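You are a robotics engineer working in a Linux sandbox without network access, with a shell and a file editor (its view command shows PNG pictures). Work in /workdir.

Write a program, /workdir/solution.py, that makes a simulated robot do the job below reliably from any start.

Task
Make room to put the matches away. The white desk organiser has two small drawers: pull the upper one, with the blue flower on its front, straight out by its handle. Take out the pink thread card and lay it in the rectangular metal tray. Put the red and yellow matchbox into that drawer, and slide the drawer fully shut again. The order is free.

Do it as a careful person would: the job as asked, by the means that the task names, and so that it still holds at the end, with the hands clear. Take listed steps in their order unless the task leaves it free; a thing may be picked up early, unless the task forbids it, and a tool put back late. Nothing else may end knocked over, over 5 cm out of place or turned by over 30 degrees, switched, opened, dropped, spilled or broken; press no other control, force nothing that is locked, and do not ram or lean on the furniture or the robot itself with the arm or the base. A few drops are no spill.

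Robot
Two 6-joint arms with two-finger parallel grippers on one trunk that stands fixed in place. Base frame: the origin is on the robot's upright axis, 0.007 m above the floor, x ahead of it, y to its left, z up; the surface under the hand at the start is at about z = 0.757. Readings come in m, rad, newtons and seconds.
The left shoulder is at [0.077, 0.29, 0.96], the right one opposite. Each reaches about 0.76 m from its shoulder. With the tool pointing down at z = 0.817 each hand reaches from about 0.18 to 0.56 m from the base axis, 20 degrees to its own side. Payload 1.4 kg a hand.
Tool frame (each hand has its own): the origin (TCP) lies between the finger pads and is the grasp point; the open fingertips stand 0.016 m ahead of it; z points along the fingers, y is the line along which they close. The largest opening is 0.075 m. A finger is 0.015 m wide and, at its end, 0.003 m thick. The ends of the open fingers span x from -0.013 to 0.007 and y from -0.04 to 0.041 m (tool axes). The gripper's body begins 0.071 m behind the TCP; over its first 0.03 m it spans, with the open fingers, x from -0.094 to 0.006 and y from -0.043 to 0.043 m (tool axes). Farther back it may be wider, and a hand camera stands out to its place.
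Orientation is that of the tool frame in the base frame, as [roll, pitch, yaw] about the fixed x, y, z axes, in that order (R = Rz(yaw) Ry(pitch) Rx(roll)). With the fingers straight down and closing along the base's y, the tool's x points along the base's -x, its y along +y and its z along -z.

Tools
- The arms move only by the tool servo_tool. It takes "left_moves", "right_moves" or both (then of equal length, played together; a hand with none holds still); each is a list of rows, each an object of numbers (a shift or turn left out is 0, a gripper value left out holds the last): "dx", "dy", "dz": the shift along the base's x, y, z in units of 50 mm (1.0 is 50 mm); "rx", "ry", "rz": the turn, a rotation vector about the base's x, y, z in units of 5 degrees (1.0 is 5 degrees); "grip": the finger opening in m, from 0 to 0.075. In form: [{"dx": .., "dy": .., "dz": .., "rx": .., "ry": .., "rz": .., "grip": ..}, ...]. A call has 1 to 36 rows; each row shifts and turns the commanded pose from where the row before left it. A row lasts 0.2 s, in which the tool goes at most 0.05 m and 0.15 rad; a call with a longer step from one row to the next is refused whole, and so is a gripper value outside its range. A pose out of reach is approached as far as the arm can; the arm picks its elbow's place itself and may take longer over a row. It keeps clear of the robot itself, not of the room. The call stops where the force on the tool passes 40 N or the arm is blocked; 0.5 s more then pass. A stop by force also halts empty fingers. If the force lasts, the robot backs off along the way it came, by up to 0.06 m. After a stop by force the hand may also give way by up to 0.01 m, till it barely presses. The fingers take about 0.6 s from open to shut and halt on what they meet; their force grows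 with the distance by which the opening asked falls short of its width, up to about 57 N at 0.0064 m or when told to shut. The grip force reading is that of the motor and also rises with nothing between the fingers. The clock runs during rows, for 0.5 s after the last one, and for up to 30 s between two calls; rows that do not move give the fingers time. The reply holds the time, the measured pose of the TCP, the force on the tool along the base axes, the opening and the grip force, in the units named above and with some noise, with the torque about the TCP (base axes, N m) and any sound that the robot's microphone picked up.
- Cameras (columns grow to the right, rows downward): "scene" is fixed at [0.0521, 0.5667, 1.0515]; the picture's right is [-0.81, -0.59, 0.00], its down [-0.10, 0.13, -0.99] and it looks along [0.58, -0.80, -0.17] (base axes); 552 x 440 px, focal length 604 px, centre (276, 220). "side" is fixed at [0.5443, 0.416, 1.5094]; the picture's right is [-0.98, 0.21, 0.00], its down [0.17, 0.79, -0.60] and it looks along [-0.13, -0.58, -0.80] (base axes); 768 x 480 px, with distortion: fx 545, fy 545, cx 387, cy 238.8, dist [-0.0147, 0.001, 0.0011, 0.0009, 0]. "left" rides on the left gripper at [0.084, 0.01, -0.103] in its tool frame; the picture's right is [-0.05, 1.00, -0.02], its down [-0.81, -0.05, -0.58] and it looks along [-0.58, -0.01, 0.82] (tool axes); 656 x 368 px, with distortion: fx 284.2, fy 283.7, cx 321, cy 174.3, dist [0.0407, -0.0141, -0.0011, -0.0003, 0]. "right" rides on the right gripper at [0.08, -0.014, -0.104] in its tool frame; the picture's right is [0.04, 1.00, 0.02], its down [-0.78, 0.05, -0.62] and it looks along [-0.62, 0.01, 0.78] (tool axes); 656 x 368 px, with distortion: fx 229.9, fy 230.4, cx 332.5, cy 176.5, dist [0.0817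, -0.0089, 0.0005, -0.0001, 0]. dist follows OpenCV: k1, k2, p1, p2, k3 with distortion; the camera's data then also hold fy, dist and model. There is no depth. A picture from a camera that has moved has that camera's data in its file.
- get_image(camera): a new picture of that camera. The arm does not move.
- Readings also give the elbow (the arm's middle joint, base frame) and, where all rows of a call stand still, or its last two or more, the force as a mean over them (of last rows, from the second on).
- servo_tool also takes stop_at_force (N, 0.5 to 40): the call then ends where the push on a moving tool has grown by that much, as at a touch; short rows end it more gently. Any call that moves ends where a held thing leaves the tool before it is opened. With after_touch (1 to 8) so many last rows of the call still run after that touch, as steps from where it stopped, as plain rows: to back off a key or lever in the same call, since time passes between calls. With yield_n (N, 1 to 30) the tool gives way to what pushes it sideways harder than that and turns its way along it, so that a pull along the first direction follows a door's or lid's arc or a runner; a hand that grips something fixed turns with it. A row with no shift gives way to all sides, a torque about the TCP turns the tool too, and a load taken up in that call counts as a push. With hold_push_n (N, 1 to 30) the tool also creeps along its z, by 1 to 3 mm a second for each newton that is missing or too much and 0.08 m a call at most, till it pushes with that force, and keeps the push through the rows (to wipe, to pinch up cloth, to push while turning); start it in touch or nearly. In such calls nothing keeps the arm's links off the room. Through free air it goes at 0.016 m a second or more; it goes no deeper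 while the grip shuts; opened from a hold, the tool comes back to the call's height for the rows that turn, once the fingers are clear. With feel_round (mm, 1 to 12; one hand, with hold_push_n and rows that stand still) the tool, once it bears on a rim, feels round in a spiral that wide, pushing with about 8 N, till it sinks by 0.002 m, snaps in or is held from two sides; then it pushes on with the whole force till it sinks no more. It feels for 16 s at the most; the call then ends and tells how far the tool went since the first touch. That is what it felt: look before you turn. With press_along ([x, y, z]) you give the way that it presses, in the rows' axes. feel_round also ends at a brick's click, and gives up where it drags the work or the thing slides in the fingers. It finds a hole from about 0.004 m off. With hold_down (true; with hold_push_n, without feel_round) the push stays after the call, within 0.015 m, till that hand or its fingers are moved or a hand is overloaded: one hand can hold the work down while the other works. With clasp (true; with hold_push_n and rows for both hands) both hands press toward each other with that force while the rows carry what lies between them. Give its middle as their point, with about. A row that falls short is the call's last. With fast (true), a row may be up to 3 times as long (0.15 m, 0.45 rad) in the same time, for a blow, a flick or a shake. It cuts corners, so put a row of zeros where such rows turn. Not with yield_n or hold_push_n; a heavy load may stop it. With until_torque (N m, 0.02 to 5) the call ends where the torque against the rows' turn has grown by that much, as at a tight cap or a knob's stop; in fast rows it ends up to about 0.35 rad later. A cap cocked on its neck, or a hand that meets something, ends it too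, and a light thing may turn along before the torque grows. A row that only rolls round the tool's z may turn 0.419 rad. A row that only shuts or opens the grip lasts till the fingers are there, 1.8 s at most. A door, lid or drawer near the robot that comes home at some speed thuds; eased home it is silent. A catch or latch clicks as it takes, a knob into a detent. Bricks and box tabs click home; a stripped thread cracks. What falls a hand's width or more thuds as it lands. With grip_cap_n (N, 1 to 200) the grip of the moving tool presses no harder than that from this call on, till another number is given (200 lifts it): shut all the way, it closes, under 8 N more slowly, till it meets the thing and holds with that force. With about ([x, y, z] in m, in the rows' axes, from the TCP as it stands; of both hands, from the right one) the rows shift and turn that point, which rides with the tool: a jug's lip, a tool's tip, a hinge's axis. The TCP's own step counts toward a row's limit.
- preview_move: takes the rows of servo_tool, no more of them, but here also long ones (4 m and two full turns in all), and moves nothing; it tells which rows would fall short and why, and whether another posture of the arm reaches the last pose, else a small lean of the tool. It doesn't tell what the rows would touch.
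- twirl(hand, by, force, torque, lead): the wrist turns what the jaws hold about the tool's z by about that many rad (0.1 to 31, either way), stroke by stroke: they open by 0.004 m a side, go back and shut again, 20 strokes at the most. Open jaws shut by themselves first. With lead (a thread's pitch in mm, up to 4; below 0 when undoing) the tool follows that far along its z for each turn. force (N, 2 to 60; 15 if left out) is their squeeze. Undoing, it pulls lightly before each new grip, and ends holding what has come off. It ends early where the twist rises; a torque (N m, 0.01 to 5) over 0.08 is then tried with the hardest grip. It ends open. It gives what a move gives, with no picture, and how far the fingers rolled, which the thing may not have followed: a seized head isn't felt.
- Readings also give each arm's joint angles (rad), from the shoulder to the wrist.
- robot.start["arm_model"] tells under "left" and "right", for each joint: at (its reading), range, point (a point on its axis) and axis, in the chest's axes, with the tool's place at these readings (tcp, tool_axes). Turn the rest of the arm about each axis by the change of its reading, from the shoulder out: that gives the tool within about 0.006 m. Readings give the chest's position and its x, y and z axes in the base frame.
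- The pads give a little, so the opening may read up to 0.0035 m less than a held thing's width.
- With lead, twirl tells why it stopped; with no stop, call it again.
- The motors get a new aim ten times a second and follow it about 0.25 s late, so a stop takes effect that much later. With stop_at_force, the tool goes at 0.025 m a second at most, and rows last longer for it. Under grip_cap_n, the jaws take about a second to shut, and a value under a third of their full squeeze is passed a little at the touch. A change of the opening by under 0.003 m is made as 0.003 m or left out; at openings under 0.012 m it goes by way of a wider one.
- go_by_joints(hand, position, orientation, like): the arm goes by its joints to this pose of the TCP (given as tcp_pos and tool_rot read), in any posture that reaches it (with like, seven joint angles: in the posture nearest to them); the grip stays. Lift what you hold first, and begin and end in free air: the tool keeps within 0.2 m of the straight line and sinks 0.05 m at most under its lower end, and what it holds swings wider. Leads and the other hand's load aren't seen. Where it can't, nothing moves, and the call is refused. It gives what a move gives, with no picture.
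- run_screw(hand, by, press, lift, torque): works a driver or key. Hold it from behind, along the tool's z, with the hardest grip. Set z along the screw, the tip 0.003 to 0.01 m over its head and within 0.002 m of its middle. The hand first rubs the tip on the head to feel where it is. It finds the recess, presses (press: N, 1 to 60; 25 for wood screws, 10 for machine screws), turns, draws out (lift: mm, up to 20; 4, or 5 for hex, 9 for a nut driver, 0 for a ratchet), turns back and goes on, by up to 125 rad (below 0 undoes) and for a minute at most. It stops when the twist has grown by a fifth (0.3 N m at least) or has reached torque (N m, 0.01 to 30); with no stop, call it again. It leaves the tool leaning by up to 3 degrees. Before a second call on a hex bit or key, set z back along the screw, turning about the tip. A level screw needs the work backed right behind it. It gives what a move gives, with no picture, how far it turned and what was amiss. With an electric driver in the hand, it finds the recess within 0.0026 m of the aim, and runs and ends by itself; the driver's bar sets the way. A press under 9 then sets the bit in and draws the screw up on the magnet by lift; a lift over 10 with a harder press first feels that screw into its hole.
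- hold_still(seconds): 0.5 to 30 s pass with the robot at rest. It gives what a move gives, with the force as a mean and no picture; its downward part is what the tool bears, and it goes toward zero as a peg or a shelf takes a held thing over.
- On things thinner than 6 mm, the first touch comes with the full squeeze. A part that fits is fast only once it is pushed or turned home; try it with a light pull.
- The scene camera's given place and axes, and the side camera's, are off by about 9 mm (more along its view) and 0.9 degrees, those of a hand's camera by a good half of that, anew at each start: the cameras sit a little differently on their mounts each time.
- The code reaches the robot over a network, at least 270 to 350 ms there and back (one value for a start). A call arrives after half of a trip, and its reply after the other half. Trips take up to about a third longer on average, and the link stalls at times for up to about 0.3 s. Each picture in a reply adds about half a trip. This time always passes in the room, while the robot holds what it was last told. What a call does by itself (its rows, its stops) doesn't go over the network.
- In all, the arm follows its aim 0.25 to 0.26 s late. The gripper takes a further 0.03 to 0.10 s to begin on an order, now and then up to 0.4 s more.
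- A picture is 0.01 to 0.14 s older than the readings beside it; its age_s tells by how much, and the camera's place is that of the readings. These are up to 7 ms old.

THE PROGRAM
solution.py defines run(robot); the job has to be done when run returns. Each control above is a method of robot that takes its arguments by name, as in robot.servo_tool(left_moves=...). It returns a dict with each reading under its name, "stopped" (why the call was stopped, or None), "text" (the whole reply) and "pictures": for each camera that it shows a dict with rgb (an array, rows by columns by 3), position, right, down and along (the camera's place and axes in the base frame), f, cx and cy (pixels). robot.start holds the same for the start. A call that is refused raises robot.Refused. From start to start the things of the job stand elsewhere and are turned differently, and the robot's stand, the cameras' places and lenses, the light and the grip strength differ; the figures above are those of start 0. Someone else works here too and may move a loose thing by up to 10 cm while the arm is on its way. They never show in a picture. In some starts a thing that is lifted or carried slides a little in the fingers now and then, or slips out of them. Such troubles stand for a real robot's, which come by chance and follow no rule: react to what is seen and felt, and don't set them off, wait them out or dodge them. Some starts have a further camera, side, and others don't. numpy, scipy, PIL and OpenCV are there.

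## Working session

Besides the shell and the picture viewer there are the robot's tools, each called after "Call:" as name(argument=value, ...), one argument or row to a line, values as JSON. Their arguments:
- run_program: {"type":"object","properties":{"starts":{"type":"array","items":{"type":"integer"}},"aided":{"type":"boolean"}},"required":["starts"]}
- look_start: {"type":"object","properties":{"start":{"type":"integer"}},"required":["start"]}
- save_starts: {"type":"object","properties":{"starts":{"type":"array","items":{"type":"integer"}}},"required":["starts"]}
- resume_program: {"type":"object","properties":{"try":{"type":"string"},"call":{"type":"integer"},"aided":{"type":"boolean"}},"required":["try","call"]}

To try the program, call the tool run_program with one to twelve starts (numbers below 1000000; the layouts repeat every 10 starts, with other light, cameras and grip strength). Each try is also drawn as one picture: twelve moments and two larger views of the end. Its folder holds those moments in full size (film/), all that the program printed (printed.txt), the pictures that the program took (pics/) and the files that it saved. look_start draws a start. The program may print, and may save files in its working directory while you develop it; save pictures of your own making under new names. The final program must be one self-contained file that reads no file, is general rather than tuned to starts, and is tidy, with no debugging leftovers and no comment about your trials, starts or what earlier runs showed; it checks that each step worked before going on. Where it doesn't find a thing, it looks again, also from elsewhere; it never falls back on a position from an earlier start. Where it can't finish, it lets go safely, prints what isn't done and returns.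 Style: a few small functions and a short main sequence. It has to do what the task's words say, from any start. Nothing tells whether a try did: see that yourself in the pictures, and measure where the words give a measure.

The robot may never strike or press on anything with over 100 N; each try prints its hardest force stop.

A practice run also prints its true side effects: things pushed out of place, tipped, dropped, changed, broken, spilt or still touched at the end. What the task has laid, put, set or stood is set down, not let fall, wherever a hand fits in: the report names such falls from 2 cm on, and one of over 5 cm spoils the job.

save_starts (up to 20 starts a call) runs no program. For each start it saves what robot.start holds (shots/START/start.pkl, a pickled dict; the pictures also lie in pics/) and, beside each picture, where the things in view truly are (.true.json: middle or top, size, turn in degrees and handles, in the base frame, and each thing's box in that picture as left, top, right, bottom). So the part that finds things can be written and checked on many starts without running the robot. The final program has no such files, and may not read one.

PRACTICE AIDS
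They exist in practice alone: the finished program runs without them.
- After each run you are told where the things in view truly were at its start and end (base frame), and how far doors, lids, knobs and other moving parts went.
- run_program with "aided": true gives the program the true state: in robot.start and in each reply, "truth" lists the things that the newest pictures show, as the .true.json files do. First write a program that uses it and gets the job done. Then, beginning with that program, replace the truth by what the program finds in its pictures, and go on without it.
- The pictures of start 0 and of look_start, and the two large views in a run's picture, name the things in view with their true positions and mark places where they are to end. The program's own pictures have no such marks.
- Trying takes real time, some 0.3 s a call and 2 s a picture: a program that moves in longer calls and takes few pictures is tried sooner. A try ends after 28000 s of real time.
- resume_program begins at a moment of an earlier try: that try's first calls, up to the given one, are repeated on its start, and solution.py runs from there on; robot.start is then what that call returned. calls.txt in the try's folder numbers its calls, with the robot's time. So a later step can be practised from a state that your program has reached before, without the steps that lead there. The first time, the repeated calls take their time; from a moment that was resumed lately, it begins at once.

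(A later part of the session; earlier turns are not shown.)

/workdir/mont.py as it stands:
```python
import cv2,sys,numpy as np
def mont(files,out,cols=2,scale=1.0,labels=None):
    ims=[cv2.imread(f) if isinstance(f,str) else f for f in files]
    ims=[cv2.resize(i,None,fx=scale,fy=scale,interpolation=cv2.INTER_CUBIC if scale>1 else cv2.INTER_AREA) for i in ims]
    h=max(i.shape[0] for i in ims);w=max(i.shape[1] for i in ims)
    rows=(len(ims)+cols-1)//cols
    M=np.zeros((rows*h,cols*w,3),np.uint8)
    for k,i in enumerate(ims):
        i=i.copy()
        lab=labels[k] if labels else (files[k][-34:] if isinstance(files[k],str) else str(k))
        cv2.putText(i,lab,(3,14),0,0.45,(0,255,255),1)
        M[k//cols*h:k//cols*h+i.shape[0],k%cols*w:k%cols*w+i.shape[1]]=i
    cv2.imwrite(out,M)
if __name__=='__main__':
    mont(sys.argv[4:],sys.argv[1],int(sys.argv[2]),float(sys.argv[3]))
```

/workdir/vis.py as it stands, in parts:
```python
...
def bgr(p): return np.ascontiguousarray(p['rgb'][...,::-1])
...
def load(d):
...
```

```bash
cd /workdir; ls; cat kin.py devlib.py vis.py
```

```text
devlib.py
e1.py
e2.py
fit1.pkl
fit1.py
kin.py
m1.py
m2.py
m3.py
m4.py
m5.py
mont.py
pics
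runs
shots
solution.py
start0
v
vis.py
import numpy as np, pickle
from scipy.spatial.transform import Rotation as Rot
from scipy.optimize import least_squares
class Arm:
    def __init__(s,start,hand):
        m=start['arm_model'][hand]; s.m=m
        s.at=np.array(m['at']); s.rng=np.array(m['range']); s.pt=np.array(m['point'])+start['chest position']; s.ax=np.array(m['axis'])
        s.tcp=np.array(m['tcp'])+start['chest position']; s.R=np.array(m['tool_axes']).T
        s.idx=[0,1,3,4,5,6]
    def fk(s,q,full=False):
        R=np.eye(3); t=np.zeros(3); pts=[]; axs=[]
        for i in s.idx:
            pts.append(R@s.pt[i]+t); axs.append(R@s.ax[i])
            Ri=Rot.from_rotvec(s.ax[i]*(q[i]-s.at[i])).as_matrix()
            t=R@(s.pt[i]-Ri@s.pt[i])+t; R=R@Ri
        if full: return R@s.tcp+t,R@s.R,np.array(pts),np.array(axs)
        return R@s.tcp+t,R@s.R
    def ik(s,p,R,q0=None):
        q=np.array(s.at if q0 is None else q0,float)
        def f(x):
            q[s.idx]=x; pp,RR=s.fk(q)
            return np.r_[pp-p,0.2*Rot.from_matrix(RR@R.T).as_rotvec()]
        lo,hi=s.rng[s.idx].T
        r=least_squares(f,np.clip(q[s.idx],lo+1e-4,hi-1e-4),bounds=(lo,hi))
        q[s.idx]=r.x
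        return q.copy(),np.linalg.norm(r.fun),np.min(np.minimum(r.x-lo,hi-r.x))
DOWN=np.diag([-1.,1,-1])
def tool(yaw=0,tilt=0,roll=0):
    "yaw about base z, tilt of fingers from down toward forward, roll about tool z (deg)"
    return (Rot.from_euler('z',yaw,degrees=True)*Rot.from_euler('y',-tilt,degrees=True)).as_matrix()@DOWN@Rot.from_euler('z',roll,degrees=True).as_matrix()
import numpy as np, pickle, time
from scipy.spatial.transform import Rotation as Rot
np.set_printoptions(precision=4,suppress=True,linewidth=200)
DOWN=np.diag([-1.,1,-1])
def tool(yaw=0,tilt=0,roll=0):
    return (Rot.from_euler('z',yaw,degrees=True)*Rot.from_euler('y',-tilt,degrees=True)).as_matrix()@DOWN@Rot.from_euler('z',roll,degrees=True).as_matrix()
LOG=[]
def say(*a):
    with open('say.txt','a') as f: print(*a,file=f)
class Hand:
    def __init__(s,robot,name):
        s.robot=robot; s.name=name; s.r=robot.start; s.cp,s.cR=s.pose()
    def pose(s):
        return np.array(s.r[s.name+'_tcp_pos']),Rot.from_euler('xyz',s.r[s.name+'_tool_rot']).as_matrix()
    def go(s,p=None,R=None,grip=None,step=0.03,wait=0,tag='',**kw):
        p=s.cp if p is None else np.array(p,float); R=s.cR if R is None else R
        d=p-s.cp; w=Rot.from_matrix(R@s.cR.T).as_rotvec()
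        n=int(max(1,np.ceil(np.linalg.norm(d)/step),np.ceil(np.linalg.norm(w)/0.12)))
        n=min(n,36-wait)
        row=dict(zip(['dx','dy','dz','rx','ry','rz'],map(float,np.r_[d/n/0.05,np.degrees(w)/n/5])))
        if grip is not None: row['grip']=grip
        s.r=s.robot.servo_tool(**{s.name+'_moves':[row]*n+[{'dx':0.0}]*wait},**kw)
        s.cp,s.cR=p,R
        mp,mR=s.pose()
        if s.r['stopped'] or 'out of reach' in s.r['text']: s.cp,s.cR=mp,mR
        say(tag,'t',s.r['clock'],'cmd',p,'err mm',(mp-p)*1000,'deg',np.degrees(Rot.from_matrix(mR@R.T).as_rotvec()).round(2),'F',s.r[s.name+'_wrist_force'],'g',s.r[s.name+'_grip_width'],s.r[s.name+'_grip_force'],s.r['stopped'],list(s.r.get('pictures',{})))
        LOG.append((tag,s.r))
        return s.r
def shot(robot,cam,tag=''):
    r=robot.get_image(camera=cam); LOG.append((tag,r)); return r
def save():
    pickle.dump(LOG,open('log.pkl','wb'))
def truth(r,name):
    for t in r['truth'] if isinstance(r['truth'],list) else r['truth']['things']:
        if t['name']==name and 'centre' in t: return t
import numpy as np, cv2, pickle
from scipy.spatial.transform import Rotation as Rot
from scipy.optimize import least_squares
from mont import mont
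np.set_printoptions(precision=4,suppress=True,linewidth=200)
def K(p): return np.array([[p['f'],0,p['cx']],[0,p.get('fy',p['f']),p['cy']],[0,0,1.]])
def D(p): return np.array(p.get('dist',np.zeros(5)),float)
def T(R,t):
    M=np.eye(4); M[:3,:3]=R; M[:3,3]=t; return M
def camT(p): return T(Rot.from_matrix(np.array([p['right'],p['down'],p['along']]).T).as_matrix(),p['position'])
def proj(p,M,P):
    "M: object->camera"
    P=np.asarray(P,float); Q=P@M[:3,:3].T+M[:3,3]
    x,y=Q[...,0]/Q[...,2],Q[...,1]/Q[...,2]; k1,k2,p1,p2,k3=D(p); r=x*x+y*y; g=1+r*(k1+r*(k2+r*k3))
    return np.stack([p['f']*(x*g+2*p1*x*y+p2*(r+2*x*x))+p['cx'],p.get('fy',p['f'])*(y*g+p1*(r+2*y*y)+2*p2*x*y)+p['cy']],-1)
inv=np.linalg.inv
def bgr(p): return np.ascontiguousarray(p['rgb'][...,::-1])
def zoom(p,x0,y0,x1,y1,s,grid=10):
    im=cv2.resize(bgr(p)[y0:y1,x0:x1],None,fx=s,fy=s,interpolation=cv2.INTER_CUBIC)
    return im
import glob
def load(d):
    "list of (tag,picture,reading,truthdict)"
    L=pickle.load(open(d+'/log.pkl','rb')); out=[]; last=None; tr={}
    for tag,r in L:
        for t in r.get('truth',[]):
            if 'centre' in t: tr.setdefault(t['name'],t)
    for tag,r in L:
        if 'left_tcp_pos' in r: last=r
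        for t in r.get('truth',[]):
            if 'centre' in t: tr[t['name']]=t
        if 'left' in r.get('pictures',{}): out.append((tag,r['pictures']['left'],last,dict(tr)))
    return out
def toolT(r,h='left'): return T(Rot.from_euler('xyz',r[h+'_tool_rot']).as_matrix(),r[h+'_tcp_pos'])
def Rz(d): return Rot.from_euler('z',d,degrees=True).as_matrix()
def orgT(tr):
    d=tr['upper organiser drawer']; a=np.array(d['axis']); yaw=np.degrees(np.arcsin(-a[1]))
    return T(Rz(yaw),np.array(d['handles'][0])-a*(0.006+d['now'])-[0,0,0.082])
def thingT(t): return T(Rz(t['yaw']),t['centre'])
def diff(A,B): return np.r_[(A-B)[:3,3]*1000,np.degrees(Rot.from_matrix(A[:3,:3]@B[:3,:3].T).as_rotvec())].round(1)
```

```bash
cd /workdir; cat fit1.py; echo -----; cat e2.py; echo ----; cat m5.py; cat mont.py
```

```text
from vis import *
from scipy import ndimage as ndi
def sample(im,uv): return ndi.map_coordinates(im,[uv[...,1],uv[...,0]],order=1)
def twist(x): return T(Rot.from_rotvec(x[3:6]).as_matrix(),x[:3])
def segs(lines,step=0.005):
    P=[];Dn=[]
    for a,b in np.array(lines,float)/1000:
        n=max(3,int(np.linalg.norm(b-a)/step)); t=(np.arange(n)+.5)/n
        P.append(a+t[:,None]*(b-a)); Dn.append(np.tile((b-a)/np.linalg.norm(b-a),(n,1)))
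    return np.vstack(P),np.vstack(Dn)
DARK=segs([((0,61.5,4),(0,61.5,85)),((0,-61.5,4),(0,-61.5,85)),((0,60,86),(0,-60,86)),((0,60,2.5),(0,-60,2.5)),((0,60,43.3),(0,-60,43.3))])
BRIGHT=segs([((1.2,62,118),(1.2,-62,118)),((1.2,-68,41),(1.2,-228,41)),((5,-63.7,118),(115,-63.7,118)),((5,63.7,118),(115,63.7,118))])
def maps(p):
    g=cv2.GaussianBlur(p['rgb'].astype(np.float32).mean(2),(0,0),0.7); k=np.ones((7,7),np.uint8)
    cl=cv2.morphologyEx(g,cv2.MORPH_CLOSE,k); op=cv2.morphologyEx(g,cv2.MORPH_OPEN,k)
    return (cl-g)/(cl+20),(g-op)/(g+20)
def snap(p,M,P,Dn,im,reach,th):
    u=proj(p,M,P); t=proj(p,M,P+1e-3*Dn)-u; n=t[:,::-1]*[1,-1]/np.linalg.norm(t,axis=1)[:,None]
    s=np.arange(-reach,reach+.01,.25)
    prof=ndi.gaussian_filter1d(sample(im,u[:,None]+s[:,None]*n[:,None]),3,axis=1)
    k=(prof*np.exp(-.5*(s/reach)**2*0.3)).argmax(1); ok=(prof.max(1)>th)&(k>0)&(k<len(s)-1)
    return P[ok],(u+s[k,None]*n)[ok],n[ok]
def refine(p,M,sets,reaches=(5,3,2,2)):
    for reach in reaches:
        P,u,n=map(np.vstack,zip(*[snap(p,M,*s,im,reach,th) for s,im,th in sets]))
        f=lambda x:np.r_[((proj(p,M@twist(x),P)-u)*n).sum(1),x[:3]*20,x[3:]*5]
        r=least_squares(f,np.zeros(6),loss='cauchy',f_scale=reach/5,x_scale=[.01]*3+[.05]*3); M=M@twist(r.x)
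    return M,(abs(r.fun[:-6])<.7).sum()/sum(len(s[0][0]) for s in sets)
FL=np.array([0,.0095,.063])
def flowers(p):
    c=cv2.GaussianBlur(p['rgb'].astype(np.float32),(0,0),1)+8
    b=np.log(c[...,2]/c[...,0]); b=cv2.morphologyEx(b,cv2.MORPH_TOPHAT,np.ones((61,61),np.uint8))
    b2=np.log(c[...,2]/c[...,1]); b2=b2-np.median(b2)
    m=cv2.morphologyEx(((b>.3)&(b2>.08)&(c[...,2]>60)).astype(np.uint8),cv2.MORPH_CLOSE,np.ones((5,5),np.uint8))
    n,lab,st,ce=cv2.connectedComponentsWithStats(m)
    return [ce[i] for i in range(1,n) if st[i,4]>25]
def ray(p,uv): return np.r_[cv2.undistortPoints(np.array(uv,float).reshape(1,1,2),K(p),D(p)).ravel(),1]
def find_org(p,O):
    M0=inv(camT(p))@O; dk,br=maps(p); f0=M0[:3,:3]@FL+M0[:3,3]; best=(0,M0)
    sm=cv2.GaussianBlur(np.minimum(dk,.3),(0,0),1.5)
    for c in flowers(p):
        v=ray(p,c); v/=np.linalg.norm(v)
        if v@f0/np.linalg.norm(f0)<np.cos(.2): continue
        R0=Rot.align_vectors([v],[f0])[0].as_matrix()@M0[:3,:3]; H=[]
        for s in np.arange(.88,1.13,.02):
            for a in np.arange(-8,8.1,1.5):
                R=Rot.from_rotvec(v*np.radians(a)).as_matrix()@R0
                M=T(R,v*s*np.linalg.norm(f0)-R@FL); H.append((sample(sm,proj(p,M,DARK[0])).mean(),M))
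        M=max(H,key=lambda h:h[0])[1]
        M,q=refine(p,M,[(DARK,dk,.08)],(5,3))
        M,q=refine(p,M,[(DARK,dk,.08),(BRIGHT,br,.05)])
        if q>best[0]: best=(q,M)
    return best
def draw(p,M,sets,s=1):
    im=cv2.resize(bgr(p),None,fx=s,fy=s,interpolation=cv2.INTER_CUBIC)
    for P in sets:
        for u in proj(p,M,P):
            if np.all(abs(u)<3000): cv2.circle(im,tuple(((u+.5)*s).astype(int)),1,(0,255,0),-1)
    return im
def tips(pics,M):
    g=np.max([cv2.GaussianBlur(p['rgb'].astype(np.float32).max(2),(0,0),.7) for p in pics],0); out=[]
    for sg in(-1,1):
        a,b=proj(pics[0],M,[[0.002,sg*.039,.016],[-.008,sg*.039,-.01]]); d=(a-b)/np.linalg.norm(a-b)
        s,t=np.meshgrid(np.arange(-40,40,.25),np.arange(-40,40,.25),indexing='ij')
        uv=a+s[...,None]*d+t[...,None]*d[::-1]*[1,-1]; w=sample(g,uv)
        lo,hi=np.percentile(w,[3,70]); lab,n=ndi.label(w<lo+.4*(hi-lo))
        m=lab==np.bincount(lab[0][lab[0]>0]).argmax()
        e=m&(s>s[m].max()-1.5); out.append(uv[e].mean(0))
    return np.array(out)
if __name__=='__main__':
    res={}
    for d in sorted(glob.glob('runs/00[34]*')):
        V=load(d); M=inv(camT(V[0][1]))@toolT(V[0][2])
        tp=tips([v[1] for v in V[:5]],M); out=[]
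        for tag,p,r,tr in V:
            O=orgT(tr); q,Mo=find_org(p,O)
            if q>.5: out.append((q,Mo,r,O,camT(p)))
        res[d]=(tp,M,{k:v for k,v in p.items() if k!='rgb'},out)
        print(d,[round(float(o[0]),2) for o in out])
    pickle.dump(res,open('fit1.pkl','wb'))
-----
def run(robot):
    LOG.append(('start',robot.start))
    L=Hand(robot,'left'); R=Hand(robot,'right')
    R.go([0.22,-0.45,1.0],tag='park')
    seen={}
    def note(r):
        for t in r['truth']:
            if 'centre' in t: seen[t['name']]=t
    def view(p,o,tag,**kw):
        L.go(p,tool(*o),tag='move',wait=1,**kw); note(shot(robot,'left',tag))
    note(robot.start)
    try:
        view([0.33,0.02,0.99],(-30,8,0),'survey')
        view([0.36,0.17,0.99],(0,8,0),'survey')
        view([0.42,0.17,0.96],(0,25,0),'survey')
        h=np.array(seen['upper organiser drawer']['handles'][0])
        for d,o in [([-0.12,0,0.07],(0,5,0)),([-0.1,0,0.08],(0,35,0)),([-0.14,0.08,0.08],(-30,35,0)),([-0.14,-0.12,0.08],(30,35,0)),([-0.1,0,0.03],(0,35,0)),([-0.1,0,0.06],(0,55,45)),([-0.1,0,0.03],(0,72,90))]:
            view(h+d,o,'org')
        view(h+[-0.05,0,0.01],(0,72,90),'org',grip=0.03)
        L.go(h+[-0.12,0,0.08],tool(0,72,90),grip=0.075)
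        view(h+[-0.15,0,0.08],(0,30,-30),'org')
        m=seen['matchbox']; c=np.array(m['centre'])
        rad=np.degrees(np.arctan2(c[1]-0.3,c[0]-0.06))
        yaw=(m['yaw']-rad+45)%90-45+rad
        view(c+[0,0,0.12],(yaw,5,0),'box')
        Rg=tool(yaw,35,0)
        view(c-0.06*Rg[:,2],(yaw,35,0),'box')
        L.go(c+[0,0,0.12])
        c=np.array(seen['cooling tray']['centre'])
        yaw=np.degrees(np.arctan2(c[1]-0.3,c[0]-0.06)); Rg=tool(yaw,35,0)
        view(c-0.16*Rg[:,2],(yaw,20,0),'tray')
        view(c-0.06*Rg[:,2],(yaw,35,0),'tray')
    finally:
        save()
----
from fit1 import *
from kin import Arm
import sys
res=pickle.load(open('fit1.pkl','rb'))
TIP=np.array([[.003,-.0395,.016],[.003,.0395,.016]])
data=[]
for d,(tp,M,p,out) in res.items():
    x=least_squares(lambda x:(proj(p,M,TIP+x)-tp).ravel(),np.zeros(3),x_scale=.01).x
    M2=M@twist(np.r_[x,0,0,0])
    A=Arm(pickle.load(open(d+'/log.pkl','rb'))[0][1],'left'); obs=[]
    for q,Mo,r,O,C in out:
        Tt=O@inv(Mo)@M2; Tr=toolT(r)
        if q<(.62 if "004" in d else .67) or np.linalg.norm(Mo[:3,3])>.34 or np.linalg.norm(diff(Tt,Tr)[:3])>30: continue
        pp,RR,pts,axs=A.fk(r['left_joint angles'],True)
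        J=np.c_[np.cross(axs,pp-pts),axs].T
        # gravity torques of rough masses
        ms=[(pts[2],.9,2),(pts[3],.9,3),((pts[5]+pts[4])/2,.6,4),((pts[5]*2+pp)/3,.7,5)]
        tau=np.array([sum(axs[j]@np.cross(c-pts[j],[0,0,-9.8*m]) for c,m,k in ms if j<k) for j in range(6)])
        obs.append((inv(Mo)@M2,Tr,J,tau,np.linalg.norm(Mo[:3,3]),np.linalg.norm(pp-Tr[:3,3])))
    if len(obs)>=4: data.append((d,O,obs))
print('fk err',max(o[5] for d,O,obs in data for o in obs))
def resid(x,g,O,obs,raw=False):
    Ow=O@twist(np.r_[x[:3],0,0,x[3]]); out=[]
    for X,Tr,J,tau,dist,_ in obs:
        Tt=Ow@X@twist(np.r_[g[:3]+x[10:13],x[13:16]])
        e=np.r_[(Tt-Tr)[:3,3],Rot.from_matrix(Tt[:3,:3]@Tr[:3,:3].T).as_rotvec()]-J@(x[4:10]+tau*np.r_[0,g[3:7],0])
        out.append(e if raw else e/np.r_[[.001]*3,[.006]*3]/(dist/.22)**2)
    if raw: return np.array(out)*np.r_[[1000]*3,[57.3]*3]
    return np.r_[np.ravel(out),x[:3]/float(sys.argv[1]),x[3]/.01,x[4:10]/.05,x[10:13]/.001,x[13:16]/.008]
n=len(data)
def f(z): return np.concatenate([resid(z[7+16*i:23+16*i],z[:7],O,obs) for i,(d,O,obs) in enumerate(data)])
z=np.zeros(7+16*n)
for it in range(3):
    r0=f(z); Jm=np.array([(f(z+1e-6*e)-r0)/1e-6 for e in np.eye(len(z))]).T if it==0 else Jm
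    w=1/np.sqrt(1+(r0/2)**2) if it else np.ones(len(r0))
    z=z-np.linalg.lstsq(Jm*w[:,None],r0*w,rcond=None)[0]
print('global',z[:7]*1000)
al=[]
for i,(d,O,obs) in enumerate(data):
    x=z[7+16*i:23+16*i]; e=resid(x,z[:7],O,obs,True); al+=list(e)
    print(d[5:],len(obs),'O',(x[:3]*1000).round(1),'dq',np.degrees(x[4:10]).round(1),'rms',np.sqrt((e**2).mean(0)).round(1))
print(np.median(np.abs(al),0))
import cv2,sys,numpy as np
def mont(files,out,cols=2,scale=1.0,labels=None):
    ims=[cv2.imread(f) if isinstance(f,str) else f for f in files]
    ims=[cv2.resize(i,None,fx=scale,fy=scale,interpolation=cv2.INTER_CUBIC if scale>1 else cv2.INTER_AREA) for i in ims]
    h=max(i.shape[0] for i in ims);w=max(i.shape[1] for i in ims)
    rows=(len(ims)+cols-1)//cols
    M=np.zeros((rows*h,cols*w,3),np.uint8)
    for k,i in enumerate(ims):
        i=i.copy()
        lab=labels[k] if labels else (files[k][-34:] if isinstance(files[k],str) else str(k))
        cv2.putText(i,lab,(3,14),0,0.45,(0,255,255),1)
        M[k//cols*h:k//cols*h+i.shape[0],k%cols*w:k%cols*w+i.shape[1]]=i
    cv2.imwrite(out,M)
if __name__=='__main__':
    mont(sys.argv[4:],sys.argv[1],int(sys.argv[2]),float(sys.argv[3]))
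```

```bash
cd /workdir; python3 -c "
from vis import *
V=load('runs/004_start11')
mont([bgr(v[1]) for v in V],'v/a.png',3,0.9)
import json
for k,t in V[-1][3].items(): print(t)
"
```

```text
{'name': 'upper organiser drawer', 'centre': [0.626, 0.163, 0.819], 'handles': [[0.57, 0.163, 0.842]], 'moves': 'slides', 'axis': [-1.0, 0.0, 0.0], 'now': 0.0, 'shut_open': [0.0, 0.085]}
{'name': 'pink thread card', 'centre': [0.619, 0.156, 0.818], 'size': [0.045, 0.03, 0.012], 'yaw': -78.0, 'tilt': 0, 'foot_top_z': [0.812, 0.824]}
{'name': 'matchbox', 'centre': [0.453, 0.159, 0.77], 'size': [0.035, 0.05, 0.02], 'yaw': -131.0, 'tilt': 0, 'foot_top_z': [0.76, 0.78]}
{'name': 'foil mould', 'centre': [0.387, 0.298, 0.763], 'size': [0.039, 0.039, 0.014], 'yaw': -64.0, 'tilt': 0, 'foot_top_z': [0.756, 0.771]}
{'name': 'cooling tray', 'centre': [0.463, -0.059, 0.768], 'size': [0.19, 0.13, 0.016], 'yaw': 1.0, 'tilt': 0, 'foot_top_z': [0.76, 0.776]}
{'name': 'tabbed wick', 'centre': [0.512, 0.341, 0.77], 'size': [0.013, 0.013, 0.023], 'yaw': -5.0, 'tilt': 0, 'foot_top_z': [0.759, 0.782]}
{'name': 'sponge', 'centre': [0.296, -0.403, 0.777], 'corners': [[0.339, -0.436, 0.763], [0.31, -0.351, 0.763], [0.253, -0.371, 0.777], [0.282, -0.456, 0.789]], 'top_z': 0.792}
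{'name': 'plastic wax scraper', 'centre': [0.379, -0.486, 0.767], 'size': [0.122, 0.05, 0.014], 'yaw': 79.0, 'tilt': 0, 'foot_top_z': [0.76, 0.774]}
{'name': 'flower snow globe', 'centre': [0.617, 0.159, 0.91], 'size': [0.074, 0.074, 0.12], 'yaw': -90.0, 'tilt': 0, 'foot_top_z': [0.85, 0.97]}
{'name': 'crushed foil mould', 'centre': [0.415, -0.591, 0.767], 'size': [0.04, 0.027, 0.013], 'yaw': -66.0, 'tilt': 0, 'foot_top_z': [0.76, 0.773]}
{'name': 'wax pellet tub', 'centre': [0.505, -0.468, 0.798], 'size': [0.112, 0.109, 0.075], 'yaw': -91.0, 'tilt': 0, 'foot_top_z': [0.76, 0.836]}
{'name': 'paper clip box', 'centre': [0.61, 0.025, 0.774], 'size': [0.042, 0.044, 0.022], 'yaw': -90.0, 'tilt': 0, 'foot_top_z': [0.763, 0.785]}
{'name': 'pink lip balm pot', 'centre': [0.611, -0.044, 0.783], 'size': [0.033, 0.033, 0.039], 'yaw': -90.0, 'tilt': 0, 'foot_top_z': [0.763, 0.802]}
{'name': 'small ink pad', 'centre': [0.61, -0.014, 0.773], 'size': [0.022, 0.042, 0.02], 'yaw': -90.0, 'tilt': 0, 'foot_top_z': [0.763, 0.783]}
{'name': 'clear card case', 'centre': [0.66, 0.027, 0.815], 'size': [0.13, 0.028, 0.104], 'yaw': -90.0, 'tilt': 0, 'foot_top_z': [0.763, 0.867]}
{'name': 'desk organiser', 'centre': [0.637, 0.079, 0.819], 'size': [0.297, 0.12, 0.118], 'yaw': -90.0, 'tilt': 0, 'foot_top_z': [0.76, 0.878]}
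{'name': 'super glue tube', 'centre': [0.62, 0.308, 0.914], 'size': [0.072, 0.017, 0.012], 'yaw': -3.0, 'tilt': 8, 'foot_top_z': [0.907, 0.922]}
{'name': 'epoxy sachet', 'centre': [0.633, 0.287, 0.91], 'size': [0.075, 0.019, 0.004], 'yaw': -2.0, 'tilt': 0, 'foot_top_z': [0.908, 0.912]}
{'name': 'putty tube', 'centre': [0.646, 0.265, 0.916], 'size': [0.074, 0.021, 0.015], 'yaw': -1.0, 'tilt': 10, 'foot_top_z': [0.906, 0.925]}
{'name': 'lower organiser drawer', 'centre': [0.626, 0.163, 0.776], 'handles': [[0.57, 0.163, 0.799]], 'moves': 'slides', 'axis': [-1.0, 0.0, 0.0], 'now': 0.0, 'shut_open': [0.0, 0.085]}
{'name': 'eraser', 'centre': [0.619, 0.176, 0.774], 'size': [0.04, 0.02, 0.011], 'yaw': -98.0, 'tilt': 0, 'foot_top_z': [0.769, 0.78]}
{'name': 'red toadstool figurine', 'centre': [0.628, -0.129, 0.783], 'size': [0.042, 0.04, 0.046], 'yaw': -75.0, 'tilt': 0, 'foot_top_z': [0.76, 0.806]}
{'name': 'grey dome cap', 'centre': [0.614, 0.304, 0.778], 'size': [0.026, 0.025, 0.016], 'yaw': -91.0, 'tilt': 0, 'foot_top_z': [0.77, 0.786]}
{'name': 'pink toadstool figurine', 'centre': [0.635, -0.202, 0.783], 'size': [0.042, 0.04, 0.046], 'yaw': -51.0, 'tilt': 0, 'foot_top_z': [0.76, 0.806]}
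```

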